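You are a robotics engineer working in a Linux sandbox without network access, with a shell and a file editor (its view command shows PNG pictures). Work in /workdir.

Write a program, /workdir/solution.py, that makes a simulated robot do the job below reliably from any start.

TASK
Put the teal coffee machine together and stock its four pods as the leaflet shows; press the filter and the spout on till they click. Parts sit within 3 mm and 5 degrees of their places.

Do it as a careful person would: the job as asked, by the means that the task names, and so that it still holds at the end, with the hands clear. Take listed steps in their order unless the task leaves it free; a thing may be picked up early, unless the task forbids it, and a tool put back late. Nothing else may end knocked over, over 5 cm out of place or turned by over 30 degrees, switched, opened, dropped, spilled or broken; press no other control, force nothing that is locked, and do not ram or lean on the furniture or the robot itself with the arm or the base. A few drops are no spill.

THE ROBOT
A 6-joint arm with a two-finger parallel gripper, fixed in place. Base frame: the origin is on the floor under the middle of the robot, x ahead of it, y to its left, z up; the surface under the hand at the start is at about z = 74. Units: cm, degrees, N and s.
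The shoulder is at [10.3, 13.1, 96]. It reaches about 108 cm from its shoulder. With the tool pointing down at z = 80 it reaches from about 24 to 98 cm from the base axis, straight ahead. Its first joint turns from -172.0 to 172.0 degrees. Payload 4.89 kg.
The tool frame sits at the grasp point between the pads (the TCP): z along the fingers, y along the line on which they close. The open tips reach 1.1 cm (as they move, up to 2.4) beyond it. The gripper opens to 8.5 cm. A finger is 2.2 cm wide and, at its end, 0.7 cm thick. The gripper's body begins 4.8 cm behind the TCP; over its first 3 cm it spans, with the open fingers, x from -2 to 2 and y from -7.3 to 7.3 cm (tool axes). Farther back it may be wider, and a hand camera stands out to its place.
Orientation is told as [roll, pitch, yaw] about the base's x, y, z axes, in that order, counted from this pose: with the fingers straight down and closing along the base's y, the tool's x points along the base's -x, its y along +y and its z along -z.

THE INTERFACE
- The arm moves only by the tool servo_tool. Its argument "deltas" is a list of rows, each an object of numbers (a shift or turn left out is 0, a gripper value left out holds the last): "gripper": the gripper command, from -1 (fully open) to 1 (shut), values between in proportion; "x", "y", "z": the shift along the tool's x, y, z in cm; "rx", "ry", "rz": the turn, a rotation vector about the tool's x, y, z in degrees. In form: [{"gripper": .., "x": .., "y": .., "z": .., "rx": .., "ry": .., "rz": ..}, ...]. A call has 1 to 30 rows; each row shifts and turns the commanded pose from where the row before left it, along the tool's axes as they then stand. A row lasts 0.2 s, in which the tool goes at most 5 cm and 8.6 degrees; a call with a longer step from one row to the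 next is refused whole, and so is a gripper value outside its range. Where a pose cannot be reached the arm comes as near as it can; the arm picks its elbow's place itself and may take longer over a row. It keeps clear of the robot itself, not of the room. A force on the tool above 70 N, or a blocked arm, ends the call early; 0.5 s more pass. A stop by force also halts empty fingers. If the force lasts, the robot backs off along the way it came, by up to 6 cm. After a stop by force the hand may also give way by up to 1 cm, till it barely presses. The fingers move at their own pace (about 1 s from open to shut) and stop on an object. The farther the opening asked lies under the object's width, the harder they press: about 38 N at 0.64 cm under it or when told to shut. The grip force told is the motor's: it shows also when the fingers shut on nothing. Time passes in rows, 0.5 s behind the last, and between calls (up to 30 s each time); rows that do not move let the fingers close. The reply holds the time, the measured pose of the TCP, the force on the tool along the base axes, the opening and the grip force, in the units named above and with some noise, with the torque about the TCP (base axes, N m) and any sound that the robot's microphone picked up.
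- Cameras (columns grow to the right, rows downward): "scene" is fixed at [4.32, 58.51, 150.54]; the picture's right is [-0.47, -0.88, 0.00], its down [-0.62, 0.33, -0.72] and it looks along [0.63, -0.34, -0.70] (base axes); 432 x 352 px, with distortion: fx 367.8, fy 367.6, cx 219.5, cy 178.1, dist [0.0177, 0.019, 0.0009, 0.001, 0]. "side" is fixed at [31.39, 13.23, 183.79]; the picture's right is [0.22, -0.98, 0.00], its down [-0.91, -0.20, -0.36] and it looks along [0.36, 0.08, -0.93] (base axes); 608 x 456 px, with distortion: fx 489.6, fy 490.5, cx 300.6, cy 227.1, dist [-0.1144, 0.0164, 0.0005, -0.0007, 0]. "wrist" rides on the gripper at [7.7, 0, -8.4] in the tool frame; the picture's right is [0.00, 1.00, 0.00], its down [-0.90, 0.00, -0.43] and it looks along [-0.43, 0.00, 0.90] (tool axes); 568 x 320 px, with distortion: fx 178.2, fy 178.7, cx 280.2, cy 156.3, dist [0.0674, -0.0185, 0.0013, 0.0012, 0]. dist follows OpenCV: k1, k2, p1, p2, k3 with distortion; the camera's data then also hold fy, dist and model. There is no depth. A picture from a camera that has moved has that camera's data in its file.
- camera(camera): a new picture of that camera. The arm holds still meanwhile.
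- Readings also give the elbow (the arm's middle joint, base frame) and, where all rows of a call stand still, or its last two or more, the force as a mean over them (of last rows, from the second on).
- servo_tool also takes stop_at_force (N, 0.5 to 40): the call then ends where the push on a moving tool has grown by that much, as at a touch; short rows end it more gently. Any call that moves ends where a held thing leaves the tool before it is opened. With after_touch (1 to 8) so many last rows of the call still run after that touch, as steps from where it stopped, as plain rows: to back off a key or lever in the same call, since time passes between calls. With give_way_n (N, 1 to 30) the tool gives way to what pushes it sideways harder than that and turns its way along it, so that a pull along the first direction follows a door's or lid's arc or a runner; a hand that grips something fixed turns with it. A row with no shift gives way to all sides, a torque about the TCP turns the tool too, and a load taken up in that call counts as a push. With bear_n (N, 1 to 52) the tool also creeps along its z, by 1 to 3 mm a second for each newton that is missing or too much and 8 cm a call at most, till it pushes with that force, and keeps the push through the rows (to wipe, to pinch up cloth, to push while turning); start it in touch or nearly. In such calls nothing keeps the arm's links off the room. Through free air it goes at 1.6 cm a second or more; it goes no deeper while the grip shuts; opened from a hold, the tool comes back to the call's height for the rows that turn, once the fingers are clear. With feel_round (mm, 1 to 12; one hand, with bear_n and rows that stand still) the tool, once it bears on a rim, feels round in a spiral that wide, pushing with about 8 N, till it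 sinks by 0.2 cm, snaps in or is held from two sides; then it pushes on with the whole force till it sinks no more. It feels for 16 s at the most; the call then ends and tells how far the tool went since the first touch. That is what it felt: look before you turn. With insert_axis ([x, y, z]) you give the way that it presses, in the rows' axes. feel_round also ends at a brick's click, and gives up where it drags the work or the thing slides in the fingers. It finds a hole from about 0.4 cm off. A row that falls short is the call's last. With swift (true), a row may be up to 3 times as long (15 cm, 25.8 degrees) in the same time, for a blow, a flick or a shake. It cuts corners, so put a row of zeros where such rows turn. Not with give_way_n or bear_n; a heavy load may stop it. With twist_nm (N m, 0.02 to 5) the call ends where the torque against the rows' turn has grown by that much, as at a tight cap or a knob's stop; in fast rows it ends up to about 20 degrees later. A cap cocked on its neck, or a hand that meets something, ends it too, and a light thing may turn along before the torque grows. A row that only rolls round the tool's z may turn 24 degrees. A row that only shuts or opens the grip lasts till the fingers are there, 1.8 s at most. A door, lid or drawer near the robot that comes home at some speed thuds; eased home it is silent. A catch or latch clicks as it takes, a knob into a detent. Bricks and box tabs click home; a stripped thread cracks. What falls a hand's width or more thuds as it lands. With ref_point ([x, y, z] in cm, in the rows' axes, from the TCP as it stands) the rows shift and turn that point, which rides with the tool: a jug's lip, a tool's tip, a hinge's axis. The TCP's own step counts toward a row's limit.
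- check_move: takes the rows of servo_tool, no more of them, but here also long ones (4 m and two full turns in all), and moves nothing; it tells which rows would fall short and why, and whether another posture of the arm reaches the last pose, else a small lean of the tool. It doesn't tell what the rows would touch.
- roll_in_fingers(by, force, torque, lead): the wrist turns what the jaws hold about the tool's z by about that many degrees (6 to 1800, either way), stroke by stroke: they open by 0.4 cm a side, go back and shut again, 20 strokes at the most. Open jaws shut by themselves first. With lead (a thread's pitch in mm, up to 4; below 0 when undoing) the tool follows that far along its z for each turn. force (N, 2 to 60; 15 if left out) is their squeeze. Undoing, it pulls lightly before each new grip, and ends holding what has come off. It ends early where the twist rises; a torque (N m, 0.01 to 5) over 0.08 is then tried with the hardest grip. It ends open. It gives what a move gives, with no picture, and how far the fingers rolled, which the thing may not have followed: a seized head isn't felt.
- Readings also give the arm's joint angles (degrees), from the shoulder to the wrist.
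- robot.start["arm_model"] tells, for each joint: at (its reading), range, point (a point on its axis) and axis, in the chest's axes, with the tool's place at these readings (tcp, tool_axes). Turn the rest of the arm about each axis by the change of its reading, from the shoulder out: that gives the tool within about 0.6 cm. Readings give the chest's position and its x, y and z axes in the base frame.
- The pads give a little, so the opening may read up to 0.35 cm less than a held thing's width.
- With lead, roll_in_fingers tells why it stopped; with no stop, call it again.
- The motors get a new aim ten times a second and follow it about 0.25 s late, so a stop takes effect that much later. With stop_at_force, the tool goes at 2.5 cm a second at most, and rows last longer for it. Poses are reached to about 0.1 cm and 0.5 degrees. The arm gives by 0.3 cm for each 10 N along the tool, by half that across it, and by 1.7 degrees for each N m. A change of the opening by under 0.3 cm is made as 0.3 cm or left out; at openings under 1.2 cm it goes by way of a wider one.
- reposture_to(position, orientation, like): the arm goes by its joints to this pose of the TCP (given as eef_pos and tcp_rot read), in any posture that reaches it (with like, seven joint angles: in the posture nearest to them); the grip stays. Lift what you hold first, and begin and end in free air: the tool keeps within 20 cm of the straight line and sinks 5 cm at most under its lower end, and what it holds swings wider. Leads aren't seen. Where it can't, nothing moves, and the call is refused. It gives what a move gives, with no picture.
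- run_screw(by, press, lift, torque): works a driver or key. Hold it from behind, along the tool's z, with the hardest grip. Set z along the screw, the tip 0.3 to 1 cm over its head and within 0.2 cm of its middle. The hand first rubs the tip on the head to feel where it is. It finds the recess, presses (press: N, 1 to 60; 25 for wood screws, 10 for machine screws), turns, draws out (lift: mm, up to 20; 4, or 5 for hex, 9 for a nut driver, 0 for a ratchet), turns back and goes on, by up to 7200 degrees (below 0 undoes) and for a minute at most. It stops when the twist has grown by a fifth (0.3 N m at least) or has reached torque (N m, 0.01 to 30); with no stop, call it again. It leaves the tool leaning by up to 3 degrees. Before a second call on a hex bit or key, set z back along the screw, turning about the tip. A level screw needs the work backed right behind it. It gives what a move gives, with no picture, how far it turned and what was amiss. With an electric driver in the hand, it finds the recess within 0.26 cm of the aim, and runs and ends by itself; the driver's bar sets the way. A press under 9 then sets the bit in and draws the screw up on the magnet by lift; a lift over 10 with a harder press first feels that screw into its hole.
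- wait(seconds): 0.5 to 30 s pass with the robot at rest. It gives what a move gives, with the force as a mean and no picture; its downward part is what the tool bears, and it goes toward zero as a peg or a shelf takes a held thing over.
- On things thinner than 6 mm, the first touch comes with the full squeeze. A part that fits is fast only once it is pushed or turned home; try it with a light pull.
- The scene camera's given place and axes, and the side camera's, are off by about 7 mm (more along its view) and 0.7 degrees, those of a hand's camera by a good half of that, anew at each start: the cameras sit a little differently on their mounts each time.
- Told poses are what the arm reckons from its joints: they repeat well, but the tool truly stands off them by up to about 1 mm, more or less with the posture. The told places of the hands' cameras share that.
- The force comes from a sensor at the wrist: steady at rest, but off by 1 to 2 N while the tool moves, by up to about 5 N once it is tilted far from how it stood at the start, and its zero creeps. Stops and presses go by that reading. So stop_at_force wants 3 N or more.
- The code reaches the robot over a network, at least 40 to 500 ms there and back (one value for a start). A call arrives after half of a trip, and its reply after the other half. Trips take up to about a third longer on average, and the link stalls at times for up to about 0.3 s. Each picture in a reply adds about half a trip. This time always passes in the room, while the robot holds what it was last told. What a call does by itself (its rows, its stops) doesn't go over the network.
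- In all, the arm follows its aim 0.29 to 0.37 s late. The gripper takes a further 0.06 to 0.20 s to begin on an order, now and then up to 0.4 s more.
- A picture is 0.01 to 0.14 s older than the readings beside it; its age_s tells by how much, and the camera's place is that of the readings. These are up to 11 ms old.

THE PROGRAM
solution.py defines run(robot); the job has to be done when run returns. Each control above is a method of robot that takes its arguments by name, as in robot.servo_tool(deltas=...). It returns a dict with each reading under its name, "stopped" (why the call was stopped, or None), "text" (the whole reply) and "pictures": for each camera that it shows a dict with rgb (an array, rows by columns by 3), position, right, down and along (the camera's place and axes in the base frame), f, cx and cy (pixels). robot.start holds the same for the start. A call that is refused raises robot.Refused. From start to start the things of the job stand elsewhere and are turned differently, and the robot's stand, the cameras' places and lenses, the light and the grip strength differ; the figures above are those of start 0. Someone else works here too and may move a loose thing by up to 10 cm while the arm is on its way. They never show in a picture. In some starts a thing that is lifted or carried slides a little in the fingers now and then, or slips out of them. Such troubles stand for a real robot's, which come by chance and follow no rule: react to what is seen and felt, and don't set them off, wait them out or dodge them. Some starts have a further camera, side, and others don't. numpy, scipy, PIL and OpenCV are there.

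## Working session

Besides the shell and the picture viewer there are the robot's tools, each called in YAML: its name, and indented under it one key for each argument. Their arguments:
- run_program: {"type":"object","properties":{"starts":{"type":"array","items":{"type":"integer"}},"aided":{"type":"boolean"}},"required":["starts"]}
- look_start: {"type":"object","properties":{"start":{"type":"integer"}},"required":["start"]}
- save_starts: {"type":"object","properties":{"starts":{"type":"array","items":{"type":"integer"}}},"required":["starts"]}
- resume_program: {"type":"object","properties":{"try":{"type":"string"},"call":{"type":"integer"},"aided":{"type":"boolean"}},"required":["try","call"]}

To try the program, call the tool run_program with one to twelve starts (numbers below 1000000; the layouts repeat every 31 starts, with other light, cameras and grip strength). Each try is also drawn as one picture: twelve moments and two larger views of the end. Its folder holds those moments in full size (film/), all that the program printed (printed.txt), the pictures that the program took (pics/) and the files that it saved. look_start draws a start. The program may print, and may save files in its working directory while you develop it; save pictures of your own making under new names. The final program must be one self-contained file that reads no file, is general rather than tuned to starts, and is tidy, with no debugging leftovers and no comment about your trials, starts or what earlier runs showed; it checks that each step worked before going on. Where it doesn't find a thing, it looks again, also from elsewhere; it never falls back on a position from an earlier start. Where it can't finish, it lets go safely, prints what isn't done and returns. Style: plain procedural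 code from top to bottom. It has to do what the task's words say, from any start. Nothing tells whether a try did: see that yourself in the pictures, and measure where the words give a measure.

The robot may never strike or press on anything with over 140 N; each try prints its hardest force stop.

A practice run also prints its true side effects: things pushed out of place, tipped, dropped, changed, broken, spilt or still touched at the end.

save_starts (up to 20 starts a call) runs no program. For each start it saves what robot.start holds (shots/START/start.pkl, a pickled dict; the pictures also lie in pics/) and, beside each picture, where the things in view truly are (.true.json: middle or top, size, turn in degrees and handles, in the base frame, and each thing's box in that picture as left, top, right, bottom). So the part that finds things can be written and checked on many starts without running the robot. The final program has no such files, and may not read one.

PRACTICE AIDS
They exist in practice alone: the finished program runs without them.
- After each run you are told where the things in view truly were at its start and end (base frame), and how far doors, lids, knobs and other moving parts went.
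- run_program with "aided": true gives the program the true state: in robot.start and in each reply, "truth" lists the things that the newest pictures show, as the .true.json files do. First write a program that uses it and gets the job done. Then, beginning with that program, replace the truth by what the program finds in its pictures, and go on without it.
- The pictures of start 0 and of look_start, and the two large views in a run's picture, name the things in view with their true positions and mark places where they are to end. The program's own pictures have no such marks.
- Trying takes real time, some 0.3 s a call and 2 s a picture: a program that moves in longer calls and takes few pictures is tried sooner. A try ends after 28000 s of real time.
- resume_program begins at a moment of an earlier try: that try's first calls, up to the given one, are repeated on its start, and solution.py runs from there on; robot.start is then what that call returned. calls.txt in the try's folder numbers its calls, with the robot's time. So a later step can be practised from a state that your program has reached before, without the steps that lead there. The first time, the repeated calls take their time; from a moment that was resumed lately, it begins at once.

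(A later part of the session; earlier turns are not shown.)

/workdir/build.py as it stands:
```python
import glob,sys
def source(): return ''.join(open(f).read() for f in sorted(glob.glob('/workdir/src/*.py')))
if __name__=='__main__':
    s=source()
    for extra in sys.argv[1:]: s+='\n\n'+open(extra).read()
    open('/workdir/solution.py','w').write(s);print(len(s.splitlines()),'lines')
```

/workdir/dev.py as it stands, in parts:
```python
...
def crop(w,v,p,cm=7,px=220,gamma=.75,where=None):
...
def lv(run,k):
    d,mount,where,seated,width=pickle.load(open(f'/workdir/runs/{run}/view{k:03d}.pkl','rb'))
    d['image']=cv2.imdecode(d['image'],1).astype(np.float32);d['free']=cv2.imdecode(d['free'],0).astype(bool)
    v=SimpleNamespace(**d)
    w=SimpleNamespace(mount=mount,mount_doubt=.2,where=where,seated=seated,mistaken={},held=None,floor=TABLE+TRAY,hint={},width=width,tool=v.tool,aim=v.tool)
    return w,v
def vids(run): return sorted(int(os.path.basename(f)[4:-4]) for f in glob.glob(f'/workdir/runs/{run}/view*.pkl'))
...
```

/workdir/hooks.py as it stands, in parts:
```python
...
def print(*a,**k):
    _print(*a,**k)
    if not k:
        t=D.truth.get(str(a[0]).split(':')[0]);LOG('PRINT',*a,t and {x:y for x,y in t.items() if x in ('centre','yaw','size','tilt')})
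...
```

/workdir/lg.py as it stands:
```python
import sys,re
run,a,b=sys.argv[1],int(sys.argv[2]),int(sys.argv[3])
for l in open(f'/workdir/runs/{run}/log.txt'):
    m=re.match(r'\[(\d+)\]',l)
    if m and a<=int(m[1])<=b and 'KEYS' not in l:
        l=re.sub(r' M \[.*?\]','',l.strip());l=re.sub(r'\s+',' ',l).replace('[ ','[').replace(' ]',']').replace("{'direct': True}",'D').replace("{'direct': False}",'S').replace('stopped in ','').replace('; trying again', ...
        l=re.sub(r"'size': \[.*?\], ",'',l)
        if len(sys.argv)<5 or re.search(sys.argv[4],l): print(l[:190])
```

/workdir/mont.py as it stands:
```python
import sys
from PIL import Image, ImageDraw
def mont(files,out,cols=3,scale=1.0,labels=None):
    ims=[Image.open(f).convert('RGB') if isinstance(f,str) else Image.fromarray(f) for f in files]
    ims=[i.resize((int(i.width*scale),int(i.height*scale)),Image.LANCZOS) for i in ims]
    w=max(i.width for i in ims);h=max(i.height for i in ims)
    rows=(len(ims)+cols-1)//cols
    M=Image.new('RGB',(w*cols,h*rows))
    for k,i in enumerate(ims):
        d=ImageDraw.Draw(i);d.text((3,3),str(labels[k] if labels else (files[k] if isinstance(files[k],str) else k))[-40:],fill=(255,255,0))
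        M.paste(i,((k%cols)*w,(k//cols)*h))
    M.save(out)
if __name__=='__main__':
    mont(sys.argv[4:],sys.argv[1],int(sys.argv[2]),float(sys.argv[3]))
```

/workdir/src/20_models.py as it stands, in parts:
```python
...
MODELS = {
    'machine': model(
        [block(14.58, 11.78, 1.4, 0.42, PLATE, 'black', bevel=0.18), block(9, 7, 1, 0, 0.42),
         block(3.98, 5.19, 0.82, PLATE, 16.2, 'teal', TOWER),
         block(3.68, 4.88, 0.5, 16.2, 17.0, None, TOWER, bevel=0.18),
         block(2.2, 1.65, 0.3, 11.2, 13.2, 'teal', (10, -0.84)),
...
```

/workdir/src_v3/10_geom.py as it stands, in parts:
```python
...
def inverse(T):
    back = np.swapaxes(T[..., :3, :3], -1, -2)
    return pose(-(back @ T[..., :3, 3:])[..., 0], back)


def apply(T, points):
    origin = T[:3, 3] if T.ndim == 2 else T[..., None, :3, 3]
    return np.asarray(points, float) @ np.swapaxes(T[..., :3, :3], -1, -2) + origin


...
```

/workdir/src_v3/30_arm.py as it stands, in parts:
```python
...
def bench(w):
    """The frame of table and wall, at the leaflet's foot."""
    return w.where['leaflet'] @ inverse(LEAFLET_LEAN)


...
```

run_program:
  starts: [330,338,341,350,354,355,358,371,347,351,352,348]
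  aided: true

```text
start 330: the program ran to its end; ended at 1460 s after 510 calls; force stops 0; side effects: none; picture: runs/017_start330/film.png
truly, at the start (base frame, cm): teal coffee machine middle [68.3, 28.0, 82.5], turned -48.0 degrees; drip tray middle [46.5, 37.6, 75.5], turned -45.0 degrees; red float middle [49.4, 53.9, 75.8], turned 148.0 degrees; cup grid middle [35.0, 49.1, 75.2], turned -45.0 degrees; grey pod box middle [40.5, 42.6, 78.4], turned -48.0 degrees; grey box lid middle [54.8, 57.6, 75.5], turned -45.0 degrees; frother jug middle [41.7, 56.6, 78.1], turned -45.0 degrees; frother whisk middle [30.7, 54.5, 77.1], turned 24.0 degrees; round frother lid middle [61.0, 52.1, 75.6], turned -45.0 degrees; clear water tank middle [106.8, 9.6, 81.4], turned -47.0 degrees; black tank lid middle [97.8, 3.1, 75.5], turned -143.0 degrees; brew unit middle [95.6, 22.5, 77.7], turned -47.0 degrees; teal machine hood middle [88.3, 12.3, 76.9], turned -47.0 degrees; gold coffee pod middle [87.4, -0.8, 75.8], turned -47.0 degrees; purple coffee pod middle [79.2, 8.1, 75.8], turned -47.0 degrees; green coffee pod middle [91.5, -5.3, 75.8], turned -47.0 degrees
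truly, at the end (base frame, cm): teal coffee machine middle [68.3, 28.0, 82.5], turned -48.0 degrees; drip tray middle [69.9, 16.1, 77.3], turned 132.0 degrees; red float middle [70.0, 16.1, 78.0], turned 117.0 degrees; cup grid middle [70.0, 16.1, 78.6], turned -48.0 degrees; grey pod box middle [66.0, 39.7, 80.2], turned -48.0 degrees; grey box lid middle [66.1, 39.7, 84.7], turned -48.0 degrees; frother jug middle [64.0, 23.5, 79.9], turned -93.0 degrees; frother whisk middle [64.0, 23.4, 79.7], turned -23.0 degrees; round frother lid middle [63.9, 23.5, 84.3], turned 72.0 degrees; clear water tank middle [72.4, 32.3, 83.2], turned -48.0 degrees; black tank lid middle [72.4, 32.3, 90.7], turned -48.0 degrees; brew unit middle [79.4, 24.7, 89.8], turned -48.0 degrees; teal machine hood middle [79.5, 24.6, 92.7], turned -48.0 degrees; gold coffee pod middle [57.8, 34.6, 77.6], turned -170.0 degrees; purple coffee pod middle [61.0, 30.8, 77.6], turned -65.0 degrees; green coffee pod middle [54.0, 31.2, 77.6], turned -95.0 degrees
box lid: the box lid is no longer where it was; trying again
The machine is put together and stocked.

start 338: the program ran to its end; ended at 1439 s after 536 calls; force stops 0; side effects: none; picture: runs/017_start338/film.png
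truly, at the start (base frame, cm): teal coffee machine middle [54.9, -39.9, 82.5], turned -168.0 degrees; drip tray middle [47.8, -16.9, 75.5], turned -89.0 degrees; red float middle [69.1, 6.1, 75.4], turned -162.0 degrees; cup grid middle [46.2, -4.4, 75.2], turned -8.0 degrees; grey pod box middle [67.5, 0.3, 78.4], turned -89.0 degrees; grey box lid middle [67.7, -8.2, 75.5], turned -89.0 degrees; frother jug middle [57.6, -3.2, 78.1], turned -179.0 degrees; frother whisk middle [58.0, -11.9, 77.5], turned -88.0 degrees; round frother lid middle [68.3, -16.5, 75.6], turned -89.0 degrees; clear water tank middle [69.3, -76.1, 81.4], turned 65.0 degrees; black tank lid middle [56.9, -79.0, 75.5], turned -93.0 degrees; brew unit middle [70.8, -62.8, 77.7], turned -93.0 degrees; teal machine hood middle [58.5, -64.6, 76.9], turned -93.0 degrees; gold coffee pod middle [47.4, -74.1, 75.8], turned 81.0 degrees; purple coffee pod middle [49.2, -59.8, 75.8], turned -125.0 degrees; green coffee pod middle [48.8, -80.2, 75.8], turned -93.0 degrees
truly, at the end (base frame, cm): teal coffee machine middle [54.9, -39.9, 82.5], turned -168.0 degrees; drip tray middle [43.6, -35.2, 77.3], turned -168.0 degrees; red float middle [43.6, -35.2, 78.0], turned 105.0 degrees; cup grid middle [43.5, -35.2, 78.6], turned 12.0 degrees; grey pod box middle [66.1, -43.9, 80.2], turned -168.0 degrees; grey box lid middle [66.1, -43.8, 84.7], turned -168.0 degrees; frother jug middle [53.1, -33.9, 79.9], turned 13.0 degrees; frother whisk middle [53.1, -34.0, 79.7], turned 178.0 degrees; round frother lid middle [53.1, -33.9, 84.3], turned -92.0 degrees; clear water tank middle [56.5, -45.7, 83.2], turned 12.0 degrees; black tank lid middle [56.6, -45.7, 90.7], turned 12.0 degrees; brew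 unit middle [46.3, -47.8, 89.8], turned 12.0 degrees; teal machine hood middle [46.3, -47.8, 92.7], turned -168.0 degrees; gold coffee pod middle [65.8, -34.0, 77.6], turned 48.0 degrees; purple coffee pod middle [60.9, -35.1, 77.6], turned -174.0 degrees; green coffee pod middle [64.8, -29.2, 77.6], turned -141.0 degrees
spout: the spout is no longer where it was; trying again
spout: the fingers did not close on the spout; trying again
The machine is put together and stocked.

start 341: the program ran to its end; ended at 1060 s after 441 calls; force stops 0; side effects: none; picture: runs/017_start341/film.png
truly, at the start (base frame, cm): teal coffee machine middle [71.4, 16.7, 82.5], turned 130.0 degrees; drip tray middle [50.1, 27.0, 75.5], turned -45.0 degrees; red float middle [40.5, 50.0, 75.4], turned 172.0 degrees; cup grid middle [40.9, 34.9, 75.3], turned -96.0 degrees; grey pod box middle [52.3, 53.0, 78.4], turned -45.0 degrees; grey box lid middle [58.3, 47.0, 75.5], turned -45.0 degrees; frother jug middle [45.3, 46.0, 78.1], turned -45.0 degrees; frother whisk middle [52.3, 37.1, 77.5], turned -18.0 degrees; round frother lid middle [64.6, 41.5, 75.6], turned -45.0 degrees; clear water tank middle [107.8, -3.2, 81.4], turned -45.0 degrees; black tank lid middle [97.8, -8.7, 75.5], turned 55.0 degrees; brew unit middle [96.2, 9.2, 77.7], turned -45.0 degrees; teal machine hood middle [89.3, -1.2, 76.9], turned -45.0 degrees; gold coffee pod middle [99.6, 0.7, 75.8], turned -134.0 degrees; purple coffee pod middle [88.5, -14.6, 75.8], turned 165.0 degrees; green coffee pod middle [93.2, -18.7, 75.8], turned -45.0 degrees
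truly, at the end (base frame, cm): teal coffee machine middle [71.4, 16.7, 82.5], turned 130.0 degrees; drip tray middle [70.2, 28.8, 77.3], turned -50.0 degrees; red float middle [70.2, 28.8, 78.0], turned 32.0 degrees; cup grid middle [70.1, 28.9, 78.6], turned -50.0 degrees; grey pod box middle [73.1, 5.0, 80.2], turned 130.0 degrees; grey box lid middle [73.2, 5.0, 84.7], turned 130.0 degrees; frother jug middle [75.8, 21.1, 79.9], turned 10.0 degrees; frother whisk middle [75.8, 21.0, 79.7], turned 112.0 degrees; round frother lid middle [75.8, 21.1, 84.3], turned 161.0 degrees; clear water tank middle [67.1, 12.5, 83.2], turned -50.0 degrees; black tank lid middle [67.1, 12.5, 90.7], turned 130.0 degrees; brew unit middle [60.3, 20.6, 89.8], turned 130.0 degrees; teal machine hood middle [60.4, 20.6, 92.7], turned -49.0 degrees; gold coffee pod middle [81.7, 9.9, 77.6], turned 146.0 degrees; purple coffee pod middle [78.5, 13.6, 77.6], turned -51.0 degrees; green coffee pod middle [85.5, 13.1, 77.6], turned 9.0 degrees
The machine is put together and stocked.

start 350: the program ran to its end; ended at 1101 s after 442 calls; force stops 0; side effects: none; picture: runs/017_start350/film.png
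truly, at the start (base frame, cm): teal coffee machine middle [76.3, 14.1, 82.5], turned -38.0 degrees; drip tray middle [51.6, 23.9, 75.5], turned -44.0 degrees; red float middle [43.8, 31.6, 75.8], turned 150.0 degrees; cup grid middle [39.9, 35.1, 75.2], turned -44.0 degrees; grey pod box middle [53.3, 49.9, 78.4], turned -44.0 degrees; grey box lid middle [59.5, 44.1, 75.5], turned -44.0 degrees; frother jug middle [46.4, 42.7, 78.1], turned -44.0 degrees; frother whisk middle [49.8, 35.7, 77.5], turned -66.0 degrees; round frother lid middle [65.8, 38.7, 75.6], turned -44.0 degrees; clear water tank middle [109.0, -4.7, 81.4], turned 126.0 degrees; black tank lid middle [102.5, -15.6, 75.5], turned -45.0 degrees; brew unit middle [102.0, 2.4, 77.7], turned -86.0 degrees; teal machine hood middle [92.8, -4.7, 76.9], turned -45.0 degrees; gold coffee pod middle [92.4, -17.9, 75.8], turned -45.0 degrees; purple coffee pod middle [83.8, -9.3, 75.8], turned -45.0 degrees; green coffee pod middle [100.9, -26.1, 75.4], turned 101.0 degrees
truly, at the end (base frame, cm): teal coffee machine middle [76.3, 14.1, 82.5], turned -38.0 degrees; drip tray middle [79.9, 2.6, 77.3], turned -38.0 degrees; red float middle [80.0, 2.6, 78.0], turned 82.0 degrees; cup grid middle [79.8, 2.6, 78.6], turned -38.0 degrees; grey pod box middle [72.1, 25.2, 80.2], turned -39.0 degrees; grey box lid middle [72.1, 25.2, 84.7], turned -38.0 degrees; frother jug middle [72.8, 8.9, 79.9], turned -158.0 degrees; frother whisk middle [72.9, 8.9, 79.7], turned -105.0 degrees; round frother lid middle [72.7, 8.9, 84.3], turned -82.0 degrees; clear water tank middle [79.7, 19.1, 83.2], turned 142.0 degrees; black tank lid middle [79.7, 19.1, 90.7], turned -39.0 degrees; brew unit middle [87.8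, 12.7, 89.8], turned -38.0 degrees; teal machine hood middle [87.8, 12.5, 92.7], turned 142.0 degrees; gold coffee pod middle [64.8, 18.7, 77.6], turned 96.0 degrees; purple coffee pod middle [68.7, 15.7, 77.6], turned 22.0 degrees; green coffee pod middle [61.8, 14.8, 77.6], turned 19.0 degrees
The machine is put together and stocked.

start 354: the program ran to its end; ended at 1227 s after 467 calls; force stops 0; side effects: none; picture: runs/017_start354/film.png
truly, at the start (base frame, cm): teal coffee machine middle [55.8, -38.8, 82.5], turned -95.0 degrees; drip tray middle [49.0, -15.6, 75.5], turned -85.0 degrees; red float middle [49.8, -5.0, 75.8], turned -85.0 degrees; cup grid middle [47.5, 0.6, 75.2], turned -85.0 degrees; grey pod box middle [67.4, 2.9, 78.4], turned -85.0 degrees; grey box lid middle [69.3, -5.7, 75.6], turned -90.0 degrees; frother jug middle [56.4, 0.8, 78.1], turned 81.0 degrees; frother whisk middle [55.7, -9.8, 77.5], turned -85.0 degrees; round frother lid middle [69.4, -13.8, 75.6], turned -85.0 degrees; clear water tank middle [69.0, -78.5, 81.4], turned -90.0 degrees; black tank lid middle [55.8, -73.0, 75.5], turned -83.0 degrees; brew unit middle [69.5, -61.5, 77.7], turned -90.0 degrees; teal machine hood middle [57.3, -64.0, 76.9], turned -90.0 degrees; gold coffee pod middle [54.5, -85.1, 75.4], turned -21.0 degrees; purple coffee pod middle [47.7, -60.9, 75.8], turned -90.0 degrees; green coffee pod middle [47.7, -79.1, 75.8], turned -90.0 degrees
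truly, at the end (base frame, cm): teal coffee machine middle [55.8, -38.8, 82.5], turned -95.0 degrees; drip tray middle [48.2, -48.2, 77.3], turned -94.0 degrees; red float middle [48.2, -48.1, 78.0], turned -149.0 degrees; cup grid middle [48.2, -48.2, 78.6], turned -94.0 degrees; grey pod box middle [62.8, -29.1, 80.2], turned -95.0 degrees; grey box lid middle [62.7, -29.1, 84.7], turned -95.0 degrees; frother jug middle [49.6, -38.8, 79.9], turned -14.0 degrees; frother whisk middle [49.7, -38.8, 79.7], turned -180.0 degrees; round frother lid middle [49.6, -38.8, 84.3], turned 31.0 degrees; clear water tank middle [61.8, -38.7, 83.2], turned -94.0 degrees; black tank lid middle [61.8, -38.8, 90.7], turned 86.0 degrees; brew unit middle [61.0, -49.1, 89.8], turned 85.0 degrees; teal machine hood middle [60.9, -49.2, 92.7], turned 86.0 degrees; gold coffee pod middle [53.2, -26.6, 77.6], turned 34.0 degrees; purple coffee pod middle [52.8, -31.6, 77.6], turned 160.0 degrees; green coffee pod middle [48.3, -26.3, 77.6], turned -169.0 degrees
gold pod: the gold pod is no longer where it was; trying again
The machine is put together and stocked.

start 355: the program ran to its end; ended at 2978 s after 1158 calls; force stops 0; side effects: none; picture: runs/017_start355/film.png
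truly, at the start (base frame, cm): teal coffee machine middle [73.5, 31.1, 82.5], turned -45.0 degrees; drip tray middle [41.7, 43.2, 75.5], turned 147.0 degrees; red float middle [40.0, 34.6, 75.4], turned 167.0 degrees; cup grid middle [35.0, 49.1, 75.2], turned -45.0 degrees; grey pod box middle [48.8, 63.6, 78.4], turned -45.0 degrees; grey box lid middle [54.8, 57.6, 75.5], turned -45.0 degrees; frother jug middle [41.7, 56.6, 78.1], turned -45.0 degrees; frother whisk middle [40.0, 64.0, 77.1], turned 56.0 degrees; round frother lid middle [63.4, 52.3, 75.6], turned -180.0 degrees; clear water tank middle [104.7, 6.4, 81.4], turned -42.0 degrees; black tank lid middle [96.4, -2.9, 75.5], turned -42.0 degrees; brew unit middle [92.3, 18.1, 77.7], turned -42.0 degrees; teal machine hood middle [86.1, 7.3, 76.9], turned -42.0 degrees; gold coffee pod middle [86.4, -5.8, 75.8], turned -42.0 degrees; purple coffee pod middle [89.1, -0.5, 75.8], turned -36.0 degrees; green coffee pod middle [91.0, -9.9, 75.8], turned -42.0 degrees
truly, at the end (base frame, cm): teal coffee machine middle [73.5, 31.1, 82.5], turned -45.0 degrees; drip tray middle [75.8, 19.2, 77.3], turned 135.0 degrees; red float middle [75.8, 19.2, 78.0], turned 105.0 degrees; cup grid middle [75.8, 19.2, 78.6], turned -45.0 degrees; grey pod box middle [70.7, 42.7, 80.2], turned -45.0 degrees; grey box lid middle [70.6, 42.6, 84.7], turned -45.0 degrees; frother jug middle [69.5, 26.4, 79.9], turned -163.0 degrees; frother whisk middle [69.5, 26.4, 79.7], turned 11.0 degrees; round frother lid middle [69.5, 26.4, 84.3], turned -30.0 degrees; clear water tank middle [77.4, 35.7, 83.2], turned -45.0 degrees; black tank lid middle [77.4, 35.6, 90.7], turned 135.0 degrees; brew unit middle [84.9, 28.3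, 89.8], turned -45.0 degrees; teal machine hood middle [84.8, 28.2, 92.7], turned -45.0 degrees; gold coffee pod middle [62.5, 37.0, 77.6], turned 56.0 degrees; purple coffee pod middle [66.1, 33.5, 77.6], turned 52.0 degrees; green coffee pod middle [59.1, 33.5, 77.6], turned 48.0 degrees
pod box: the pod box slipped out of the fingers; trying again
cup grid: the cup grid does not go in; trying again
spout: the spout is no longer where it was; trying again
red pod: the red pod is no longer where it was; trying again
purple pod: the purple pod slipped out of the fingers; trying again
gold pod: the gold pod slipped out of the fingers; trying again
The machine is put together and stocked.

start 358: the program ran to its end; ended at 1220 s after 471 calls; force stops 0; side effects: none; picture: runs/017_start358/film.png
truly, at the start (base frame, cm): teal coffee machine middle [61.9, 20.9, 82.5], turned 49.0 degrees; drip tray middle [42.4, 33.0, 75.5], turned -37.0 degrees; red float middle [36.3, 38.4, 75.8], turned -169.0 degrees; cup grid middle [29.4, 42.8, 75.2], turned -37.0 degrees; grey pod box middle [41.0, 59.0, 78.4], turned -37.0 degrees; grey box lid middle [47.8, 53.9, 75.5], turned -37.0 degrees; frother jug middle [35.0, 51.1, 78.1], turned -37.0 degrees; frother whisk middle [41.4, 46.2, 77.5], turned -37.0 degrees; round frother lid middle [54.7, 49.3, 75.6], turned -37.0 degrees; clear water tank middle [106.8, 7.0, 81.4], turned -41.0 degrees; black tank lid middle [98.6, -2.4, 75.5], turned -41.0 degrees; brew unit middle [94.3, 18.6, 77.7], turned -41.0 degrees; teal machine hood middle [88.2, 7.7, 76.9], turned -41.0 degrees; gold coffee pod middle [88.7, -5.5, 75.8], turned -41.0 degrees; purple coffee pod middle [79.5, 2.5, 75.8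], turned -41.0 degrees; green coffee pod middle [93.3, -9.5, 75.8], turned -41.0 degrees
truly, at the end (base frame, cm): teal coffee machine middle [61.9, 20.9, 82.5], turned 49.0 degrees; drip tray middle [73.6, 23.8, 77.3], turned 49.0 degrees; red float middle [73.6, 23.7, 78.0], turned -108.0 degrees; cup grid middle [73.5, 23.8, 78.6], turned 49.0 degrees; grey pod box middle [50.6, 17.3, 80.2], turned -132.0 degrees; grey box lid middle [50.5, 17.3, 84.7], turned 48.0 degrees; frother jug middle [66.9, 17.2, 79.9], turned -65.0 degrees; frother whisk middle [66.9, 17.2, 79.7], turned 11.0 degrees; round frother lid middle [66.9, 17.1, 84.3], turned -122.0 degrees; clear water tank middle [57.1, 24.5, 83.2], turned -131.0 degrees; black tank lid middle [57.1, 24.5, 90.7], turned 49.0 degrees; brew unit middle [64.1, 32.4, 89.8], turned -132.0 degrees; teal machine hood middle [64.0, 32.3, 92.7], turned -131.0 degrees; gold coffee pod middle [56.6, 9.7, 77.6], turned -143.0 degrees; purple coffee pod middle [59.9, 13.4, 77.6], turned -38.0 degrees; green coffee pod middle [60.4, 6.4, 77.6], turned 32.0 degrees
brew unit: the fingers did not close on the brew unit; trying again
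The machine is put together and stocked.

start 371: the program ran to its end; ended at 1072 s after 423 calls; force stops 0; side effects: none; picture: runs/017_start371/film.png
truly, at the start (base frame, cm): teal coffee machine middle [70.4, 29.5, 82.5], turned -49.0 degrees; drip tray middle [40.6, 42.2, 75.5], turned -47.0 degrees; red float middle [48.2, 44.9, 75.8], turned 51.0 degrees; cup grid middle [33.8, 47.6, 75.2], turned -45.0 degrees; grey pod box middle [47.6, 62.1, 78.4], turned -45.0 degrees; grey box lid middle [53.6, 56.1, 75.5], turned -45.0 degrees; frother jug middle [40.5, 55.0, 78.1], turned -45.0 degrees; frother whisk middle [46.2, 49.3, 77.5], turned -45.0 degrees; round frother lid middle [59.8, 50.5, 75.6], turned -45.0 degrees; clear water tank middle [104.1, 6.9, 81.4], turned -38.0 degrees; black tank lid middle [96.4, -2.9, 75.5], turned -38.0 degrees; brew unit middle [91.0, 17.8, 77.7], turned -38.0 degrees; teal machine hood middle [85.4, 6.6, 76.9], turned -38.0 degrees; gold coffee pod middle [86.6, -6.5, 75.8], turned -38.0 degrees; purple coffee pod middle [77.1, 1.0, 75.8], turned -38.0 degrees; green coffee pod middle [91.4, -10.2, 75.8], turned -38.0 degrees
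truly, at the end (base frame, cm): teal coffee machine middle [70.4, 29.5, 82.5], turned -49.0 degrees; drip tray middle [71.9, 17.6, 77.3], turned -49.0 degrees; red float middle [71.9, 17.6, 78.0], turned 4.0 degrees; cup grid middle [71.9, 17.6, 78.6], turned -48.0 degrees; grey pod box middle [68.3, 41.3, 80.2], turned -49.0 degrees; grey box lid middle [68.3, 41.2, 84.7], turned -49.0 degrees; frother jug middle [66.1, 25.1, 79.9], turned -168.0 degrees; frother whisk middle [66.2, 25.1, 79.7], turned -20.0 degrees; round frother lid middle [66.1, 25.0, 84.3], turned -93.0 degrees; clear water tank middle [74.6, 33.8, 83.2], turned -48.0 degrees; black tank lid middle [79.4, 14.1, 75.3], turned 119.0 degrees; brew unit middle [74.0, -14.4, 77.3], turned -30.0 degrees; teal machine hood middle [60.8, 1.5, 76.5], turned -30.0 degrees; gold coffee pod middle [86.6, -6.5, 75.8], turned -38.0 degrees; purple coffee pod middle [62.6, -12.6, 75.4], turned -53.0 degrees; green coffee pod middle [91.4, -10.2, 75.8], turned -38.0 degrees
tank lid: the tank lid slipped out of the fingers; trying again
tank lid: no grasp on the tank lid can be reached; trying again
tank lid: no grasp on the tank lid can be reached; trying again
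tank lid: no grasp on the tank lid can be reached; trying again
tank lid: no grasp on the tank lid can be reached; trying again
tank lid: no grasp on the tank lid can be reached; trying again
tank lid: no grasp on the tank lid can be reached; trying again
tank lid: no grasp on the tank lid can be reached; trying again
Giving up: the tank lid could not be put in
Not done: tank lid, brew unit, hood, spout, red pod, green pod, purple pod, gold pod

start 347: the program ran to its end; ended at 939 s after 339 calls; force stops 0; side effects: none; picture: runs/017_start347/film.png
truly, at the start (base frame, cm): teal coffee machine middle [58.8, -34.9, 82.5], turned -10.0 degrees; drip tray middle [47.8, -11.0, 75.5], turned -86.0 degrees; red float middle [43.0, -2.6, 75.8], turned -140.0 degrees; cup grid middle [46.8, 5.2, 75.2], turned -86.0 degrees; grey pod box middle [66.7, 7.0, 78.4], turned -86.0 degrees; grey box lid middle [67.2, -1.5, 75.5], turned -86.0 degrees; frother jug middle [56.7, 6.4, 78.1], turned -86.0 degrees; frother whisk middle [55.2, -3.2, 77.5], turned 86.0 degrees; round frother lid middle [67.2, -9.9, 75.6], turned 13.0 degrees; clear water tank middle [70.8, -75.0, 81.4], turned -80.0 degrees; black tank lid middle [58.5, -77.2, 75.5], turned -80.0 degrees; brew unit middle [69.3, -62.4, 77.7], turned -7.0 degrees; teal machine hood middle [56.8, -62.8, 76.9], turned -80.0 degrees; gold coffee pod middle [48.9, -73.3, 75.8], turned -80.0 degrees; purple coffee pod middle [46.8, -61.4, 75.8], turned -80.0 degrees; green coffee pod middle [50.0, -79.3, 75.8], turned -80.0 degrees
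truly, at the end (base frame, cm): teal coffee machine middle [58.8, -34.9, 82.5], turned -10.0 degrees; drip tray middle [67.5, -43.3, 77.3], turned -10.0 degrees; red float middle [67.4, -43.3, 78.0], turned -108.0 degrees; cup grid middle [67.5, -43.4, 78.6], turned -10.0 degrees; grey pod box middle [49.8, -27.1, 80.2], turned 171.0 degrees; grey box lid middle [49.8, -27.2, 84.7], turned -9.0 degrees; frother jug middle [58.3, -41.1, 79.9], turned -169.0 degrees; frother whisk middle [58.4, -41.0, 79.7], turned 78.0 degrees; round frother lid middle [58.3, -41.0, 84.3], turned 4.0 degrees; clear water tank middle [59.3, -28.9, 83.2], turned -9.0 degrees; black tank lid middle [59.2, -29.0, 90.7], turned -9.0 degrees; brew unit middle [94.1, -41.0, 77.3], turned -30.0 degrees; teal machine hood middle [56.8, -62.8, 76.9], turned -80.0 degrees; gold coffee pod middle [48.9, -73.3, 75.8], turned -80.0 degrees; purple coffee pod middle [46.8, -61.4, 75.8], turned -80.0 degrees; green coffee pod middle [50.0, -79.3, 75.8], turned -80.0 degrees
brew unit: the brew unit slipped out of the fingers; trying again
brew unit: no grasp on the brew unit can be reached; trying again
brew unit: no grasp on the brew unit can be reached; trying again
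brew unit: no grasp on the brew unit can be reached; trying again
brew unit: no grasp on the brew unit can be reached; trying again
brew unit: no grasp on the brew unit can be reached; trying again
brew unit: no grasp on the brew unit can be reached; trying again
brew unit: no grasp on the brew unit can be reached; trying again
Giving up: the brew unit could not be put in
Not done: brew unit, hood, spout, red pod, green pod, purple pod, gold pod

start 351: the program ran to its end; ended at 1458 s after 563 calls; force stops 0; side effects: none; picture: runs/017_start351/film.png
truly, at the start (base frame, cm): teal coffee machine middle [66.2, 26.7, 82.5], turned -44.0 degrees; drip tray middle [44.8, 36.9, 75.5], turned -45.0 degrees; red float middle [37.7, 39.4, 75.8], turned -148.0 degrees; cup grid middle [33.2, 48.3, 75.2], turned -45.0 degrees; grey pod box middle [46.8, 62.9, 78.4], turned -45.0 degrees; grey box lid middle [52.9, 57.0, 75.5], turned -45.0 degrees; frother jug middle [39.8, 55.8, 78.1], turned -45.0 degrees; frother whisk middle [41.2, 47.1, 77.5], turned 119.0 degrees; round frother lid middle [59.2, 51.5, 75.6], turned -45.0 degrees; clear water tank middle [104.3, 7.4, 81.4], turned -45.0 degrees; black tank lid middle [95.5, -1.4, 75.5], turned -45.0 degrees; brew unit middle [92.6, 19.8, 77.7], turned -45.0 degrees; teal machine hood middle [85.8, 9.4, 76.9], turned -45.0 degrees; gold coffee pod middle [85.4, -5.2, 75.8], turned -98.0 degrees; purple coffee pod middle [76.8, 4.8, 75.8], turned -45.0 degrees; green coffee pod middle [95.4, 12.7, 75.8], turned 107.0 degrees
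truly, at the end (base frame, cm): teal coffee machine middle [66.2, 26.7, 82.5], turned -44.0 degrees; drip tray middle [68.6, 14.9, 77.3], turned -45.0 degrees; red float middle [68.7, 14.9, 78.0], turned 168.0 degrees; cup grid middle [68.7, 14.9, 78.6], turned -45.0 degrees; grey pod box middle [63.3, 38.3, 80.2], turned -44.0 degrees; grey box lid middle [63.2, 38.2, 84.7], turned -44.0 degrees; frother jug middle [62.2, 21.9, 79.9], turned -177.0 degrees; frother whisk middle [62.2, 22.0, 79.7], turned 74.0 degrees; round frother lid middle [62.3, 21.9, 84.3], turned -89.0 degrees; clear water tank middle [70.2, 31.3, 83.2], turned -44.0 degrees; black tank lid middle [70.2, 31.2, 90.7], turned 135.0 degrees; brew unit middle [77.6, 23.9, 89.8], turned -44.0 degrees; teal machine hood middle [77.6, 23.9, 92.7], turned -45.0 degrees; gold coffee pod middle [55.2, 32.5, 77.6], turned -52.0 degrees; purple coffee pod middle [58.8, 29.1, 77.6], turned -104.0 degrees; green coffee pod middle [51.8, 29.0, 77.6], turned 2.0 degrees
jug: the jug is no longer where it was; trying again
box lid: the box lid slipped out of the fingers; trying again
spout: there is no way to the spout; trying again
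spout: the spout is no longer where it was; trying again
The machine is put together and stocked.

start 352: the program ran to its end; ended at 1386 s after 533 calls; force stops 0; side effects: none; picture: runs/017_start352/film.png
truly, at the start (base frame, cm): teal coffee machine middle [58.7, -30.2, 82.5], turned -90.0 degrees; drip tray middle [49.5, -6.3, 75.5], turned -90.0 degrees; red float middle [72.9, 16.3, 75.4], turned -32.0 degrees; cup grid middle [47.9, 2.7, 75.3], turned -15.0 degrees; grey pod box middle [69.5, 10.5, 78.4], turned -90.0 degrees; grey box lid middle [69.5, 2.0, 75.5], turned -90.0 degrees; frother jug middle [59.5, 10.5, 78.1], turned -90.0 degrees; frother whisk middle [59.2, 1.0, 77.5], turned -32.0 degrees; round frother lid middle [70.0, -6.3, 75.6], turned -90.0 degrees; clear water tank middle [69.4, -69.8, 81.4], turned -84.0 degrees; black tank lid middle [56.9, -71.1, 75.5], turned -84.0 degrees; brew unit middle [68.3, -55.0, 77.7], turned 113.0 degrees; teal machine hood middle [56.2, -56.6, 76.9], turned -84.0 degrees; gold coffee pod middle [47.6, -66.6, 75.8], turned -84.0 degrees; purple coffee pod middle [46.3, -54.5, 75.8], turned -84.0 degrees; green coffee pod middle [54.3, -64.3, 75.8], turned -73.0 degrees
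truly, at the end (base frame, cm): teal coffee machine middle [58.7, -30.2, 82.5], turned -90.0 degrees; drip tray middle [51.9, -40.2, 77.3], turned -90.0 degrees; red float middle [51.8, -40.2, 78.0], turned -153.0 degrees; cup grid middle [51.8, -40.1, 78.6], turned 90.0 degrees; grey pod box middle [64.9, -19.9, 80.2], turned -90.0 degrees; grey box lid middle [64.9, -20.0, 84.7], turned -90.0 degrees; frother jug middle [52.5, -30.7, 79.9], turned 106.0 degrees; frother whisk middle [52.6, -30.8, 79.7], turned -121.0 degrees; round frother lid middle [52.5, -30.7, 84.3], turned -180.0 degrees; clear water tank middle [64.7, -29.7, 83.2], turned 90.0 degrees; black tank lid middle [64.7, -29.8, 90.7], turned 90.0 degrees; brew unit middle [64.7, -40.1, 89.8], turned -90.0 degrees; teal machine hood middle [64.6, -40.2, 92.7], turned 90.0 degrees; gold coffee pod middle [55.1, -18.3, 77.6], turned -36.0 degrees; purple coffee pod middle [55.1, -23.3, 77.6], turned -159.0 degrees; green coffee pod middle [50.2, -18.2, 77.6], turned -163.0 degrees
cup grid: the fingers did not close on the cup grid; trying again
tank lid: the tank lid slipped out of the fingers; trying again
The machine is put together and stocked.

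start 348: the program ran to its end; ended at 1392 s after 481 calls; force stops 0; side effects: none; picture: runs/017_start348/film.png
truly, at the start (base frame, cm): teal coffee machine middle [58.6, -37.6, 82.5], turned -89.0 degrees; drip tray middle [49.2, -16.2, 75.5], turned -88.0 degrees; red float middle [43.8, 7.4, 74.8], turned 20.0 degrees; cup grid middle [48.7, 0.1, 75.2], turned -88.0 degrees; grey pod box middle [68.7, 1.2, 78.4], turned -88.0 degrees; grey box lid middle [68.9, -7.3, 75.5], turned -88.0 degrees; frother jug middle [58.7, 0.9, 78.1], turned -88.0 degrees; frother whisk middle [55.0, -8.2, 77.5], turned 145.0 degrees; round frother lid middle [69.7, -15.6, 75.6], turned -88.0 degrees; clear water tank middle [74.0, -81.0, 81.4], turned -88.0 degrees; black tank lid middle [61.5, -81.4, 75.5], turned -88.0 degrees; brew unit middle [73.9, -64.0, 77.7], turned -88.0 degrees; teal machine hood middle [61.8, -66.9, 76.9], turned -88.0 degrees; gold coffee pod middle [52.5, -76.3, 75.8], turned -88.0 degrees; purple coffee pod middle [52.1, -64.1, 75.8], turned -88.0 degrees; green coffee pod middle [52.8, -82.4, 75.8], turned -88.0 degrees
truly, at the end (base frame, cm): teal coffee machine middle [50.6, -41.9, 82.5], turned -95.0 degrees; drip tray middle [43.0, -51.3, 77.3], turned -95.0 degrees; red float middle [43.1, -51.3, 78.0], turned -164.0 degrees; cup grid middle [42.9, -51.3, 78.6], turned -95.0 degrees; grey pod box middle [57.6, -32.2, 80.2], turned -95.0 degrees; grey box lid middle [57.5, -32.3, 84.7], turned -95.0 degrees; frother jug middle [44.4, -41.9, 79.9], turned 109.0 degrees; frother whisk middle [44.5, -41.9, 79.7], turned 54.0 degrees; round frother lid middle [44.4, -41.8, 84.3], turned -109.0 degrees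; clear water tank middle [56.7, -41.9, 83.2], turned -95.0 degrees; black tank lid middle [56.6, -41.8, 90.7], turned -95.0 degrees; brew unit middle [55.8, -52.4, 89.8], turned 86.0 degrees; teal machine hood middle [55.7, -52.3, 92.7], turned 86.0 degrees; gold coffee pod middle [48.1, -29.7, 77.6], turned -168.0 degrees; purple coffee pod middle [47.7, -34.7, 77.6], turned 163.0 degrees; green coffee pod middle [43.2, -29.3, 77.6], turned -153.0 degrees
The machine is put together and stocked.
```

```bash
cd /workdir; python3 lg.py 017_start371 245 330 | cut -c1-170 | head -50; echo; python3 lg.py 017_start347 270 345 | cut -c1-170 | head -50
```

```text
[247] 21 stop_at=5 F [0.0, -0.5, 2.1] w 1.36 at [0.03 0.09 0.21] | row 19: FORCE
[248] 14 stop_at=28 F [-3.0, -1.8, 20.2] w 1.36 at [0.14 0.18 0.08] | heard: snap
[250] let go at [0.09 0.06 0.09] tilt 0.2 F [0.7, 1.9, 6.5]
[255] machine True [0.09 0.01 -0. 0.02 0.05 -0.06] [0.52 1751.4] err [0.08 0.04 0.08] yaw 0.4
[255] sits True seen [-0.02 -0.03 -0.04 -0.14 0.19 0.01] TRUE off seat
[255] ===== tank lid clock 641.0 real 749
[257] confirm True [0.76 323.61] moved [0.03 0.01 -0.09] z 74.31 err [0.06 -0.02 -0.04] yaw -0.0
[257] plan D cost 1.5 width 1.38 skew 0 tcp [0. 0. 3.97] pick tilt 0 put tilt 0 cpu 1.0
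[260] confirm True [0.73 323.33] moved [-0.03 -0.03 0.04] z 74.34 err [0.03 -0.05 -0.01] yaw -0.0
[265] picked w 1.41 held-plan [-0.17 0.02 -0.05 -0.38 0.3 0.11] err [-0.03 -0.06 -0.03] yaw 0.1
[266] 30 F [0.5, -0.1, 0.5] w 0.0 at [20.8 -0.5 3.39] | row 25: the held thing left the tool
[266] PRINT tank lid: the tank lid slipped out of the fingers {'centre': [79.4, 14.1, 75.3], 'yaw': 119.0, 'tilt': 169}
[269] machine True [-0.04 -0.03 -0. -0.02 0. -0.08] [0.58 1777.32] err [0.03 0.05 0.08] yaw 0.3
[269] ===== tank lid clock 674.4 real 784
[269] search tank lid [87.89 17.99 96.94] {}
[279] search -> tank lid True [79.83 13.74 76.37] tilt 162.0 [0.49 989.48]
[287] study [0.44 1666.89] dark 0.0 up [0.26 -0.09 -0.96 76.35] turned 2.0
[287] plan D None
[287] plan S None
[289] confirm True [0.56 349.03] moved [-0.05 -0.09 -0.13] z 74.28 err [0.04 -0.06 -0.07] yaw -0.8
[289] plan S cost 1.4 width 1.38 skew 0 tcp [0. -0.6 6.77] pick tilt 0 put tilt False cpu 1.1
[296] confirm True [0.74 391.48] moved [0.07 0.06 0.11] z 74.39 err [0.11 -0.01 0.04] yaw -0.3
[301] picked w 1.41 held-plan [-0.01 0.02 -0.13 -0.25 0.05 -0.22] err [0.05 0.03 0.08] yaw -0.2
[303] hold [-0. -0. -0. 0.03 -0. 0.02] [0.78 367.93] w 1.41 err [0.04 0.04 0.07] yaw -0.0
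[304] 27 stop_at=4 F [0.3, 0.1, 1.0] w 1.41 at [4.73 -31.68 -16.2] | row 22: FORCE
[304] let go at [4.73 -31.68 -16.2] tilt 0.1 F [0.3, 0.1, 1.0]
[306] PRINT tank lid: no grasp on the tank lid can be reached {'centre': [79.4, 14.1, 75.3], 'yaw': 119.0, 'tilt': 169}
[309] machine True [0.05 0.01 -0.05 -0.06 -0.06 0.1] [0.62 1963.74] err [0.07 0.03 0.03] yaw 0.4
[309] ===== tank lid clock 770.2 real 880
[311] confirm True [0.54 465.22] moved [-0.2 -0.08 -0.02] z 76.33
[319] study [0.44 1806.69] dark 0.0 up [0.28 -0.08 -0.96 76.35] turned 1.0
[319] plan D None
[319] plan S None
[321] confirm True [0.78 433.97] moved [0.02 -0.07 -0.03] z 74.38 err [0.04 0. -0.02] yaw 0.0
[321] plan S cost 1.3 width 1.4 skew 0 tcp [0. -0. 7.97] pick tilt 0 put tilt False cpu 0.8
[328] confirm True [0.81 434.97] moved [-0.01 0.02 -0.05] z 74.33 err [0.02 0.01 -0.07] yaw -0.0

[271] hold [-0.02 -0. 0.14 0. -1.16 0.03] [0.6 244.5] w 1.41 err [-0.03 -0.12 -0.22] yaw -0.4
[271] machine True [-0.01 -0.01 0.07 0.1 0.05 -0.25] [0.7 923.] err [-0.01 -0.02 0.03] yaw 0.3
[274] 3 stop_at=5 F [0.0, -0.1, 0.5] w 1.41 at [-0.01 -0.1 -0.2] | row 3: FORCE
[275] 5 bear_n=10 feel_ro=4 F [1.3, 0.9, 5.2] w 1.41 at [-0.1 -0.22 -0.29] | the tool went since the first touch: [-0.12, -0.16, -0.09]
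[275] let go at [-0.1 -0.22 -0.29] tilt 0.4 F [1.3, 0.9, 5.2]
[280] machine True [0. -0.03 0.02 -0.01 0. 0.11] [0.66 2017.95] err [-0.01 -0.04 0.05] yaw 0.4
[280] sits True seen [-0.1 -0.09 -0.08 -0.58 0.22 0.83] TRUE off seat [-0.12 -0.06 -0.11]
[280] ===== brew unit clock 787.4 real 923
[282] confirm True [0.82 431.39] moved [-0.01 0.02 -0.05] z 74.31 err [-0.03 0.03 -0.09] yaw -0.0
[282] plan D cost 1.4 width 1.4 skew 0 tcp [0. -0.6 8.27] pick tilt 0 put tilt 0 cpu 0.8
[285] confirm True [0.86 431.34] moved [-0. -0.04 0.06] z 74.37 err [-0.04 0. -0.03] yaw -0.1
[290] picked w 1.41 held-plan [-0.07 -0. 0.09 -0.09 -0.05 0.01] err [-0.04 -0.14 -0.05] yaw -0.1
[291] 23 F [0.5, 0.1, 0.1] w 0.0 at [4.32 -13.69 3.41] | row 18: the held thing left the tool
[291] PRINT brew unit: the brew unit slipped out of the fingers {'centre': [92.5, -39.2, 79.6], 'yaw': 7.0, 'tilt': 29}
[294] machine True [-0.04 0.05 -0.05 0.04 0.02 0.05] [0.59 1740.62] err [-0.04 0.01 -0.] yaw 0.5
[294] ===== brew unit clock 821.3 real 956
[294] search brew unit [71.58 -45.42 98.26] {}
[308] search -> brew unit True [94.12 -40.99 73.92] tilt 1.0 [0.8 826.08]
[308] plan D None
[308] plan S None
[308] PRINT brew unit: no grasp on the brew unit can be reached {'centre': [94.1, -41.0, 77.3], 'yaw': -30.0, 'tilt': 0}
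[311] machine True [-0.01 -0.02 0. 0.02 0. -0.] [0.6 1618.37] err [-0.05 -0.01 0.] yaw 0.4
[311] ===== brew unit clock 868.6 real 1007
[313] confirm True [0.79 428.83] moved [-0.07 -0.01 -0.02] z 73.89 err [-0.06 0. -0.11] yaw -0.1
[313] plan D None
[313] plan S None
[313] PRINT brew unit: no grasp on the brew unit can be reached {'centre': [94.1, -41.0, 77.3], 'yaw': -30.0, 'tilt': 0}
[316] machine True [0.03 0.02 -0.03 0.05 -0.02 0.07] [0.57 1372.21] err [-0.02 -0.01 -0.03] yaw 0.5
[316] ===== brew unit clock 880.7 real 1022
[318] confirm True [0.79 426.96] moved [0. 0.01 0.] z 73.9 err [-0.05 0.01 -0.1] yaw -0.0
[318] plan D None
[318] plan S None
[318] PRINT brew unit: no grasp on the brew unit can be reached {'centre': [94.1, -41.0, 77.3], 'yaw': -30.0, 'tilt': 0}
[321] machine True [0.01 -0.02 -0.01 0.04 -0.01 0.] [0.56 1373.28] err [-0.01 -0.04 -0.04] yaw 0.5
[321] ===== brew unit clock 892.5 real 1034
[323] confirm True [0.8 429.2] moved [0.01 -0.02 -0.02] z 73.88 err [-0.04 -0.01 -0.12] yaw -0.1
[323] plan D None
[323] plan S None
[323] PRINT brew unit: no grasp on the brew unit can be reached {'centre': [94.1, -41.0, 77.3], 'yaw': -30.0, 'tilt': 0}
[326] machine True [0.05 0.04 -0.01 0.03 -0.02 0.09] [0.55 1374.44] err [0.03 -0.01 -0.05] yaw 0.6
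[326] ===== brew unit clock 904.4 real 1047
[328] confirm True [0.78 429.21] moved [-0.01 0.04 0.03] z 73.9 err [-0.05 0.03 -0.1] yaw -0.0
[328] plan D None
[328] plan S None
[328] PRINT brew unit: no grasp on the brew unit can be reached {'centre': [94.1, -41.0, 77.3], 'yaw': -30.0, 'tilt': 0}
[331] machine True [-0.04 -0.01 -0. 0.02 0. -0.02] [0.55 1366.5] err [-0.01 -0.01 -0.05] yaw 0.6
[331] ===== brew unit clock 916.2 real 1058
[333] confirm True [0.79 419.52] moved [0.01 0. -0.01] z 73.89 err [-0.05 0.03 -0.11] yaw -0.0
[333] plan D None
[333] plan S None
```

```bash
cd /workdir && export OMP_NUM_THREADS=1; cat > e42.py <<'E'
exec(open('/workdir/dev.py').read())
ims=[];lab=[]
for run,name,a,b,cm in (('017_start371','tank lid',275,287,11),('017_start347','brew unit',300,313,16)):
  w,_=lv(run,[i for i in vids(run) if i>b][0]);T=w.where[name]
  for i in [i for i in vids(run) if a<=i<=b][-5:]:
    _,v=lv(run,i)
    ims.append(crop(w,v,apply(T,MODELS[name].centre),cm,260,.7,{name:T}));lab.append(str(i))
  print(name,apply(inverse(w.where['machine']),T[:3,3]),apply(inverse(bench(w)),T[:3,3]))
mont(ims,'v/a.png',5,labels=lab)
E
python3 e42.py
```

```text
tank lid [18.08 -3.17  2.32] [ 41.78 -18.86   2.27]
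brew unit [35.86 -0.16  0.05] [30.95 17.54 -0.66]
```

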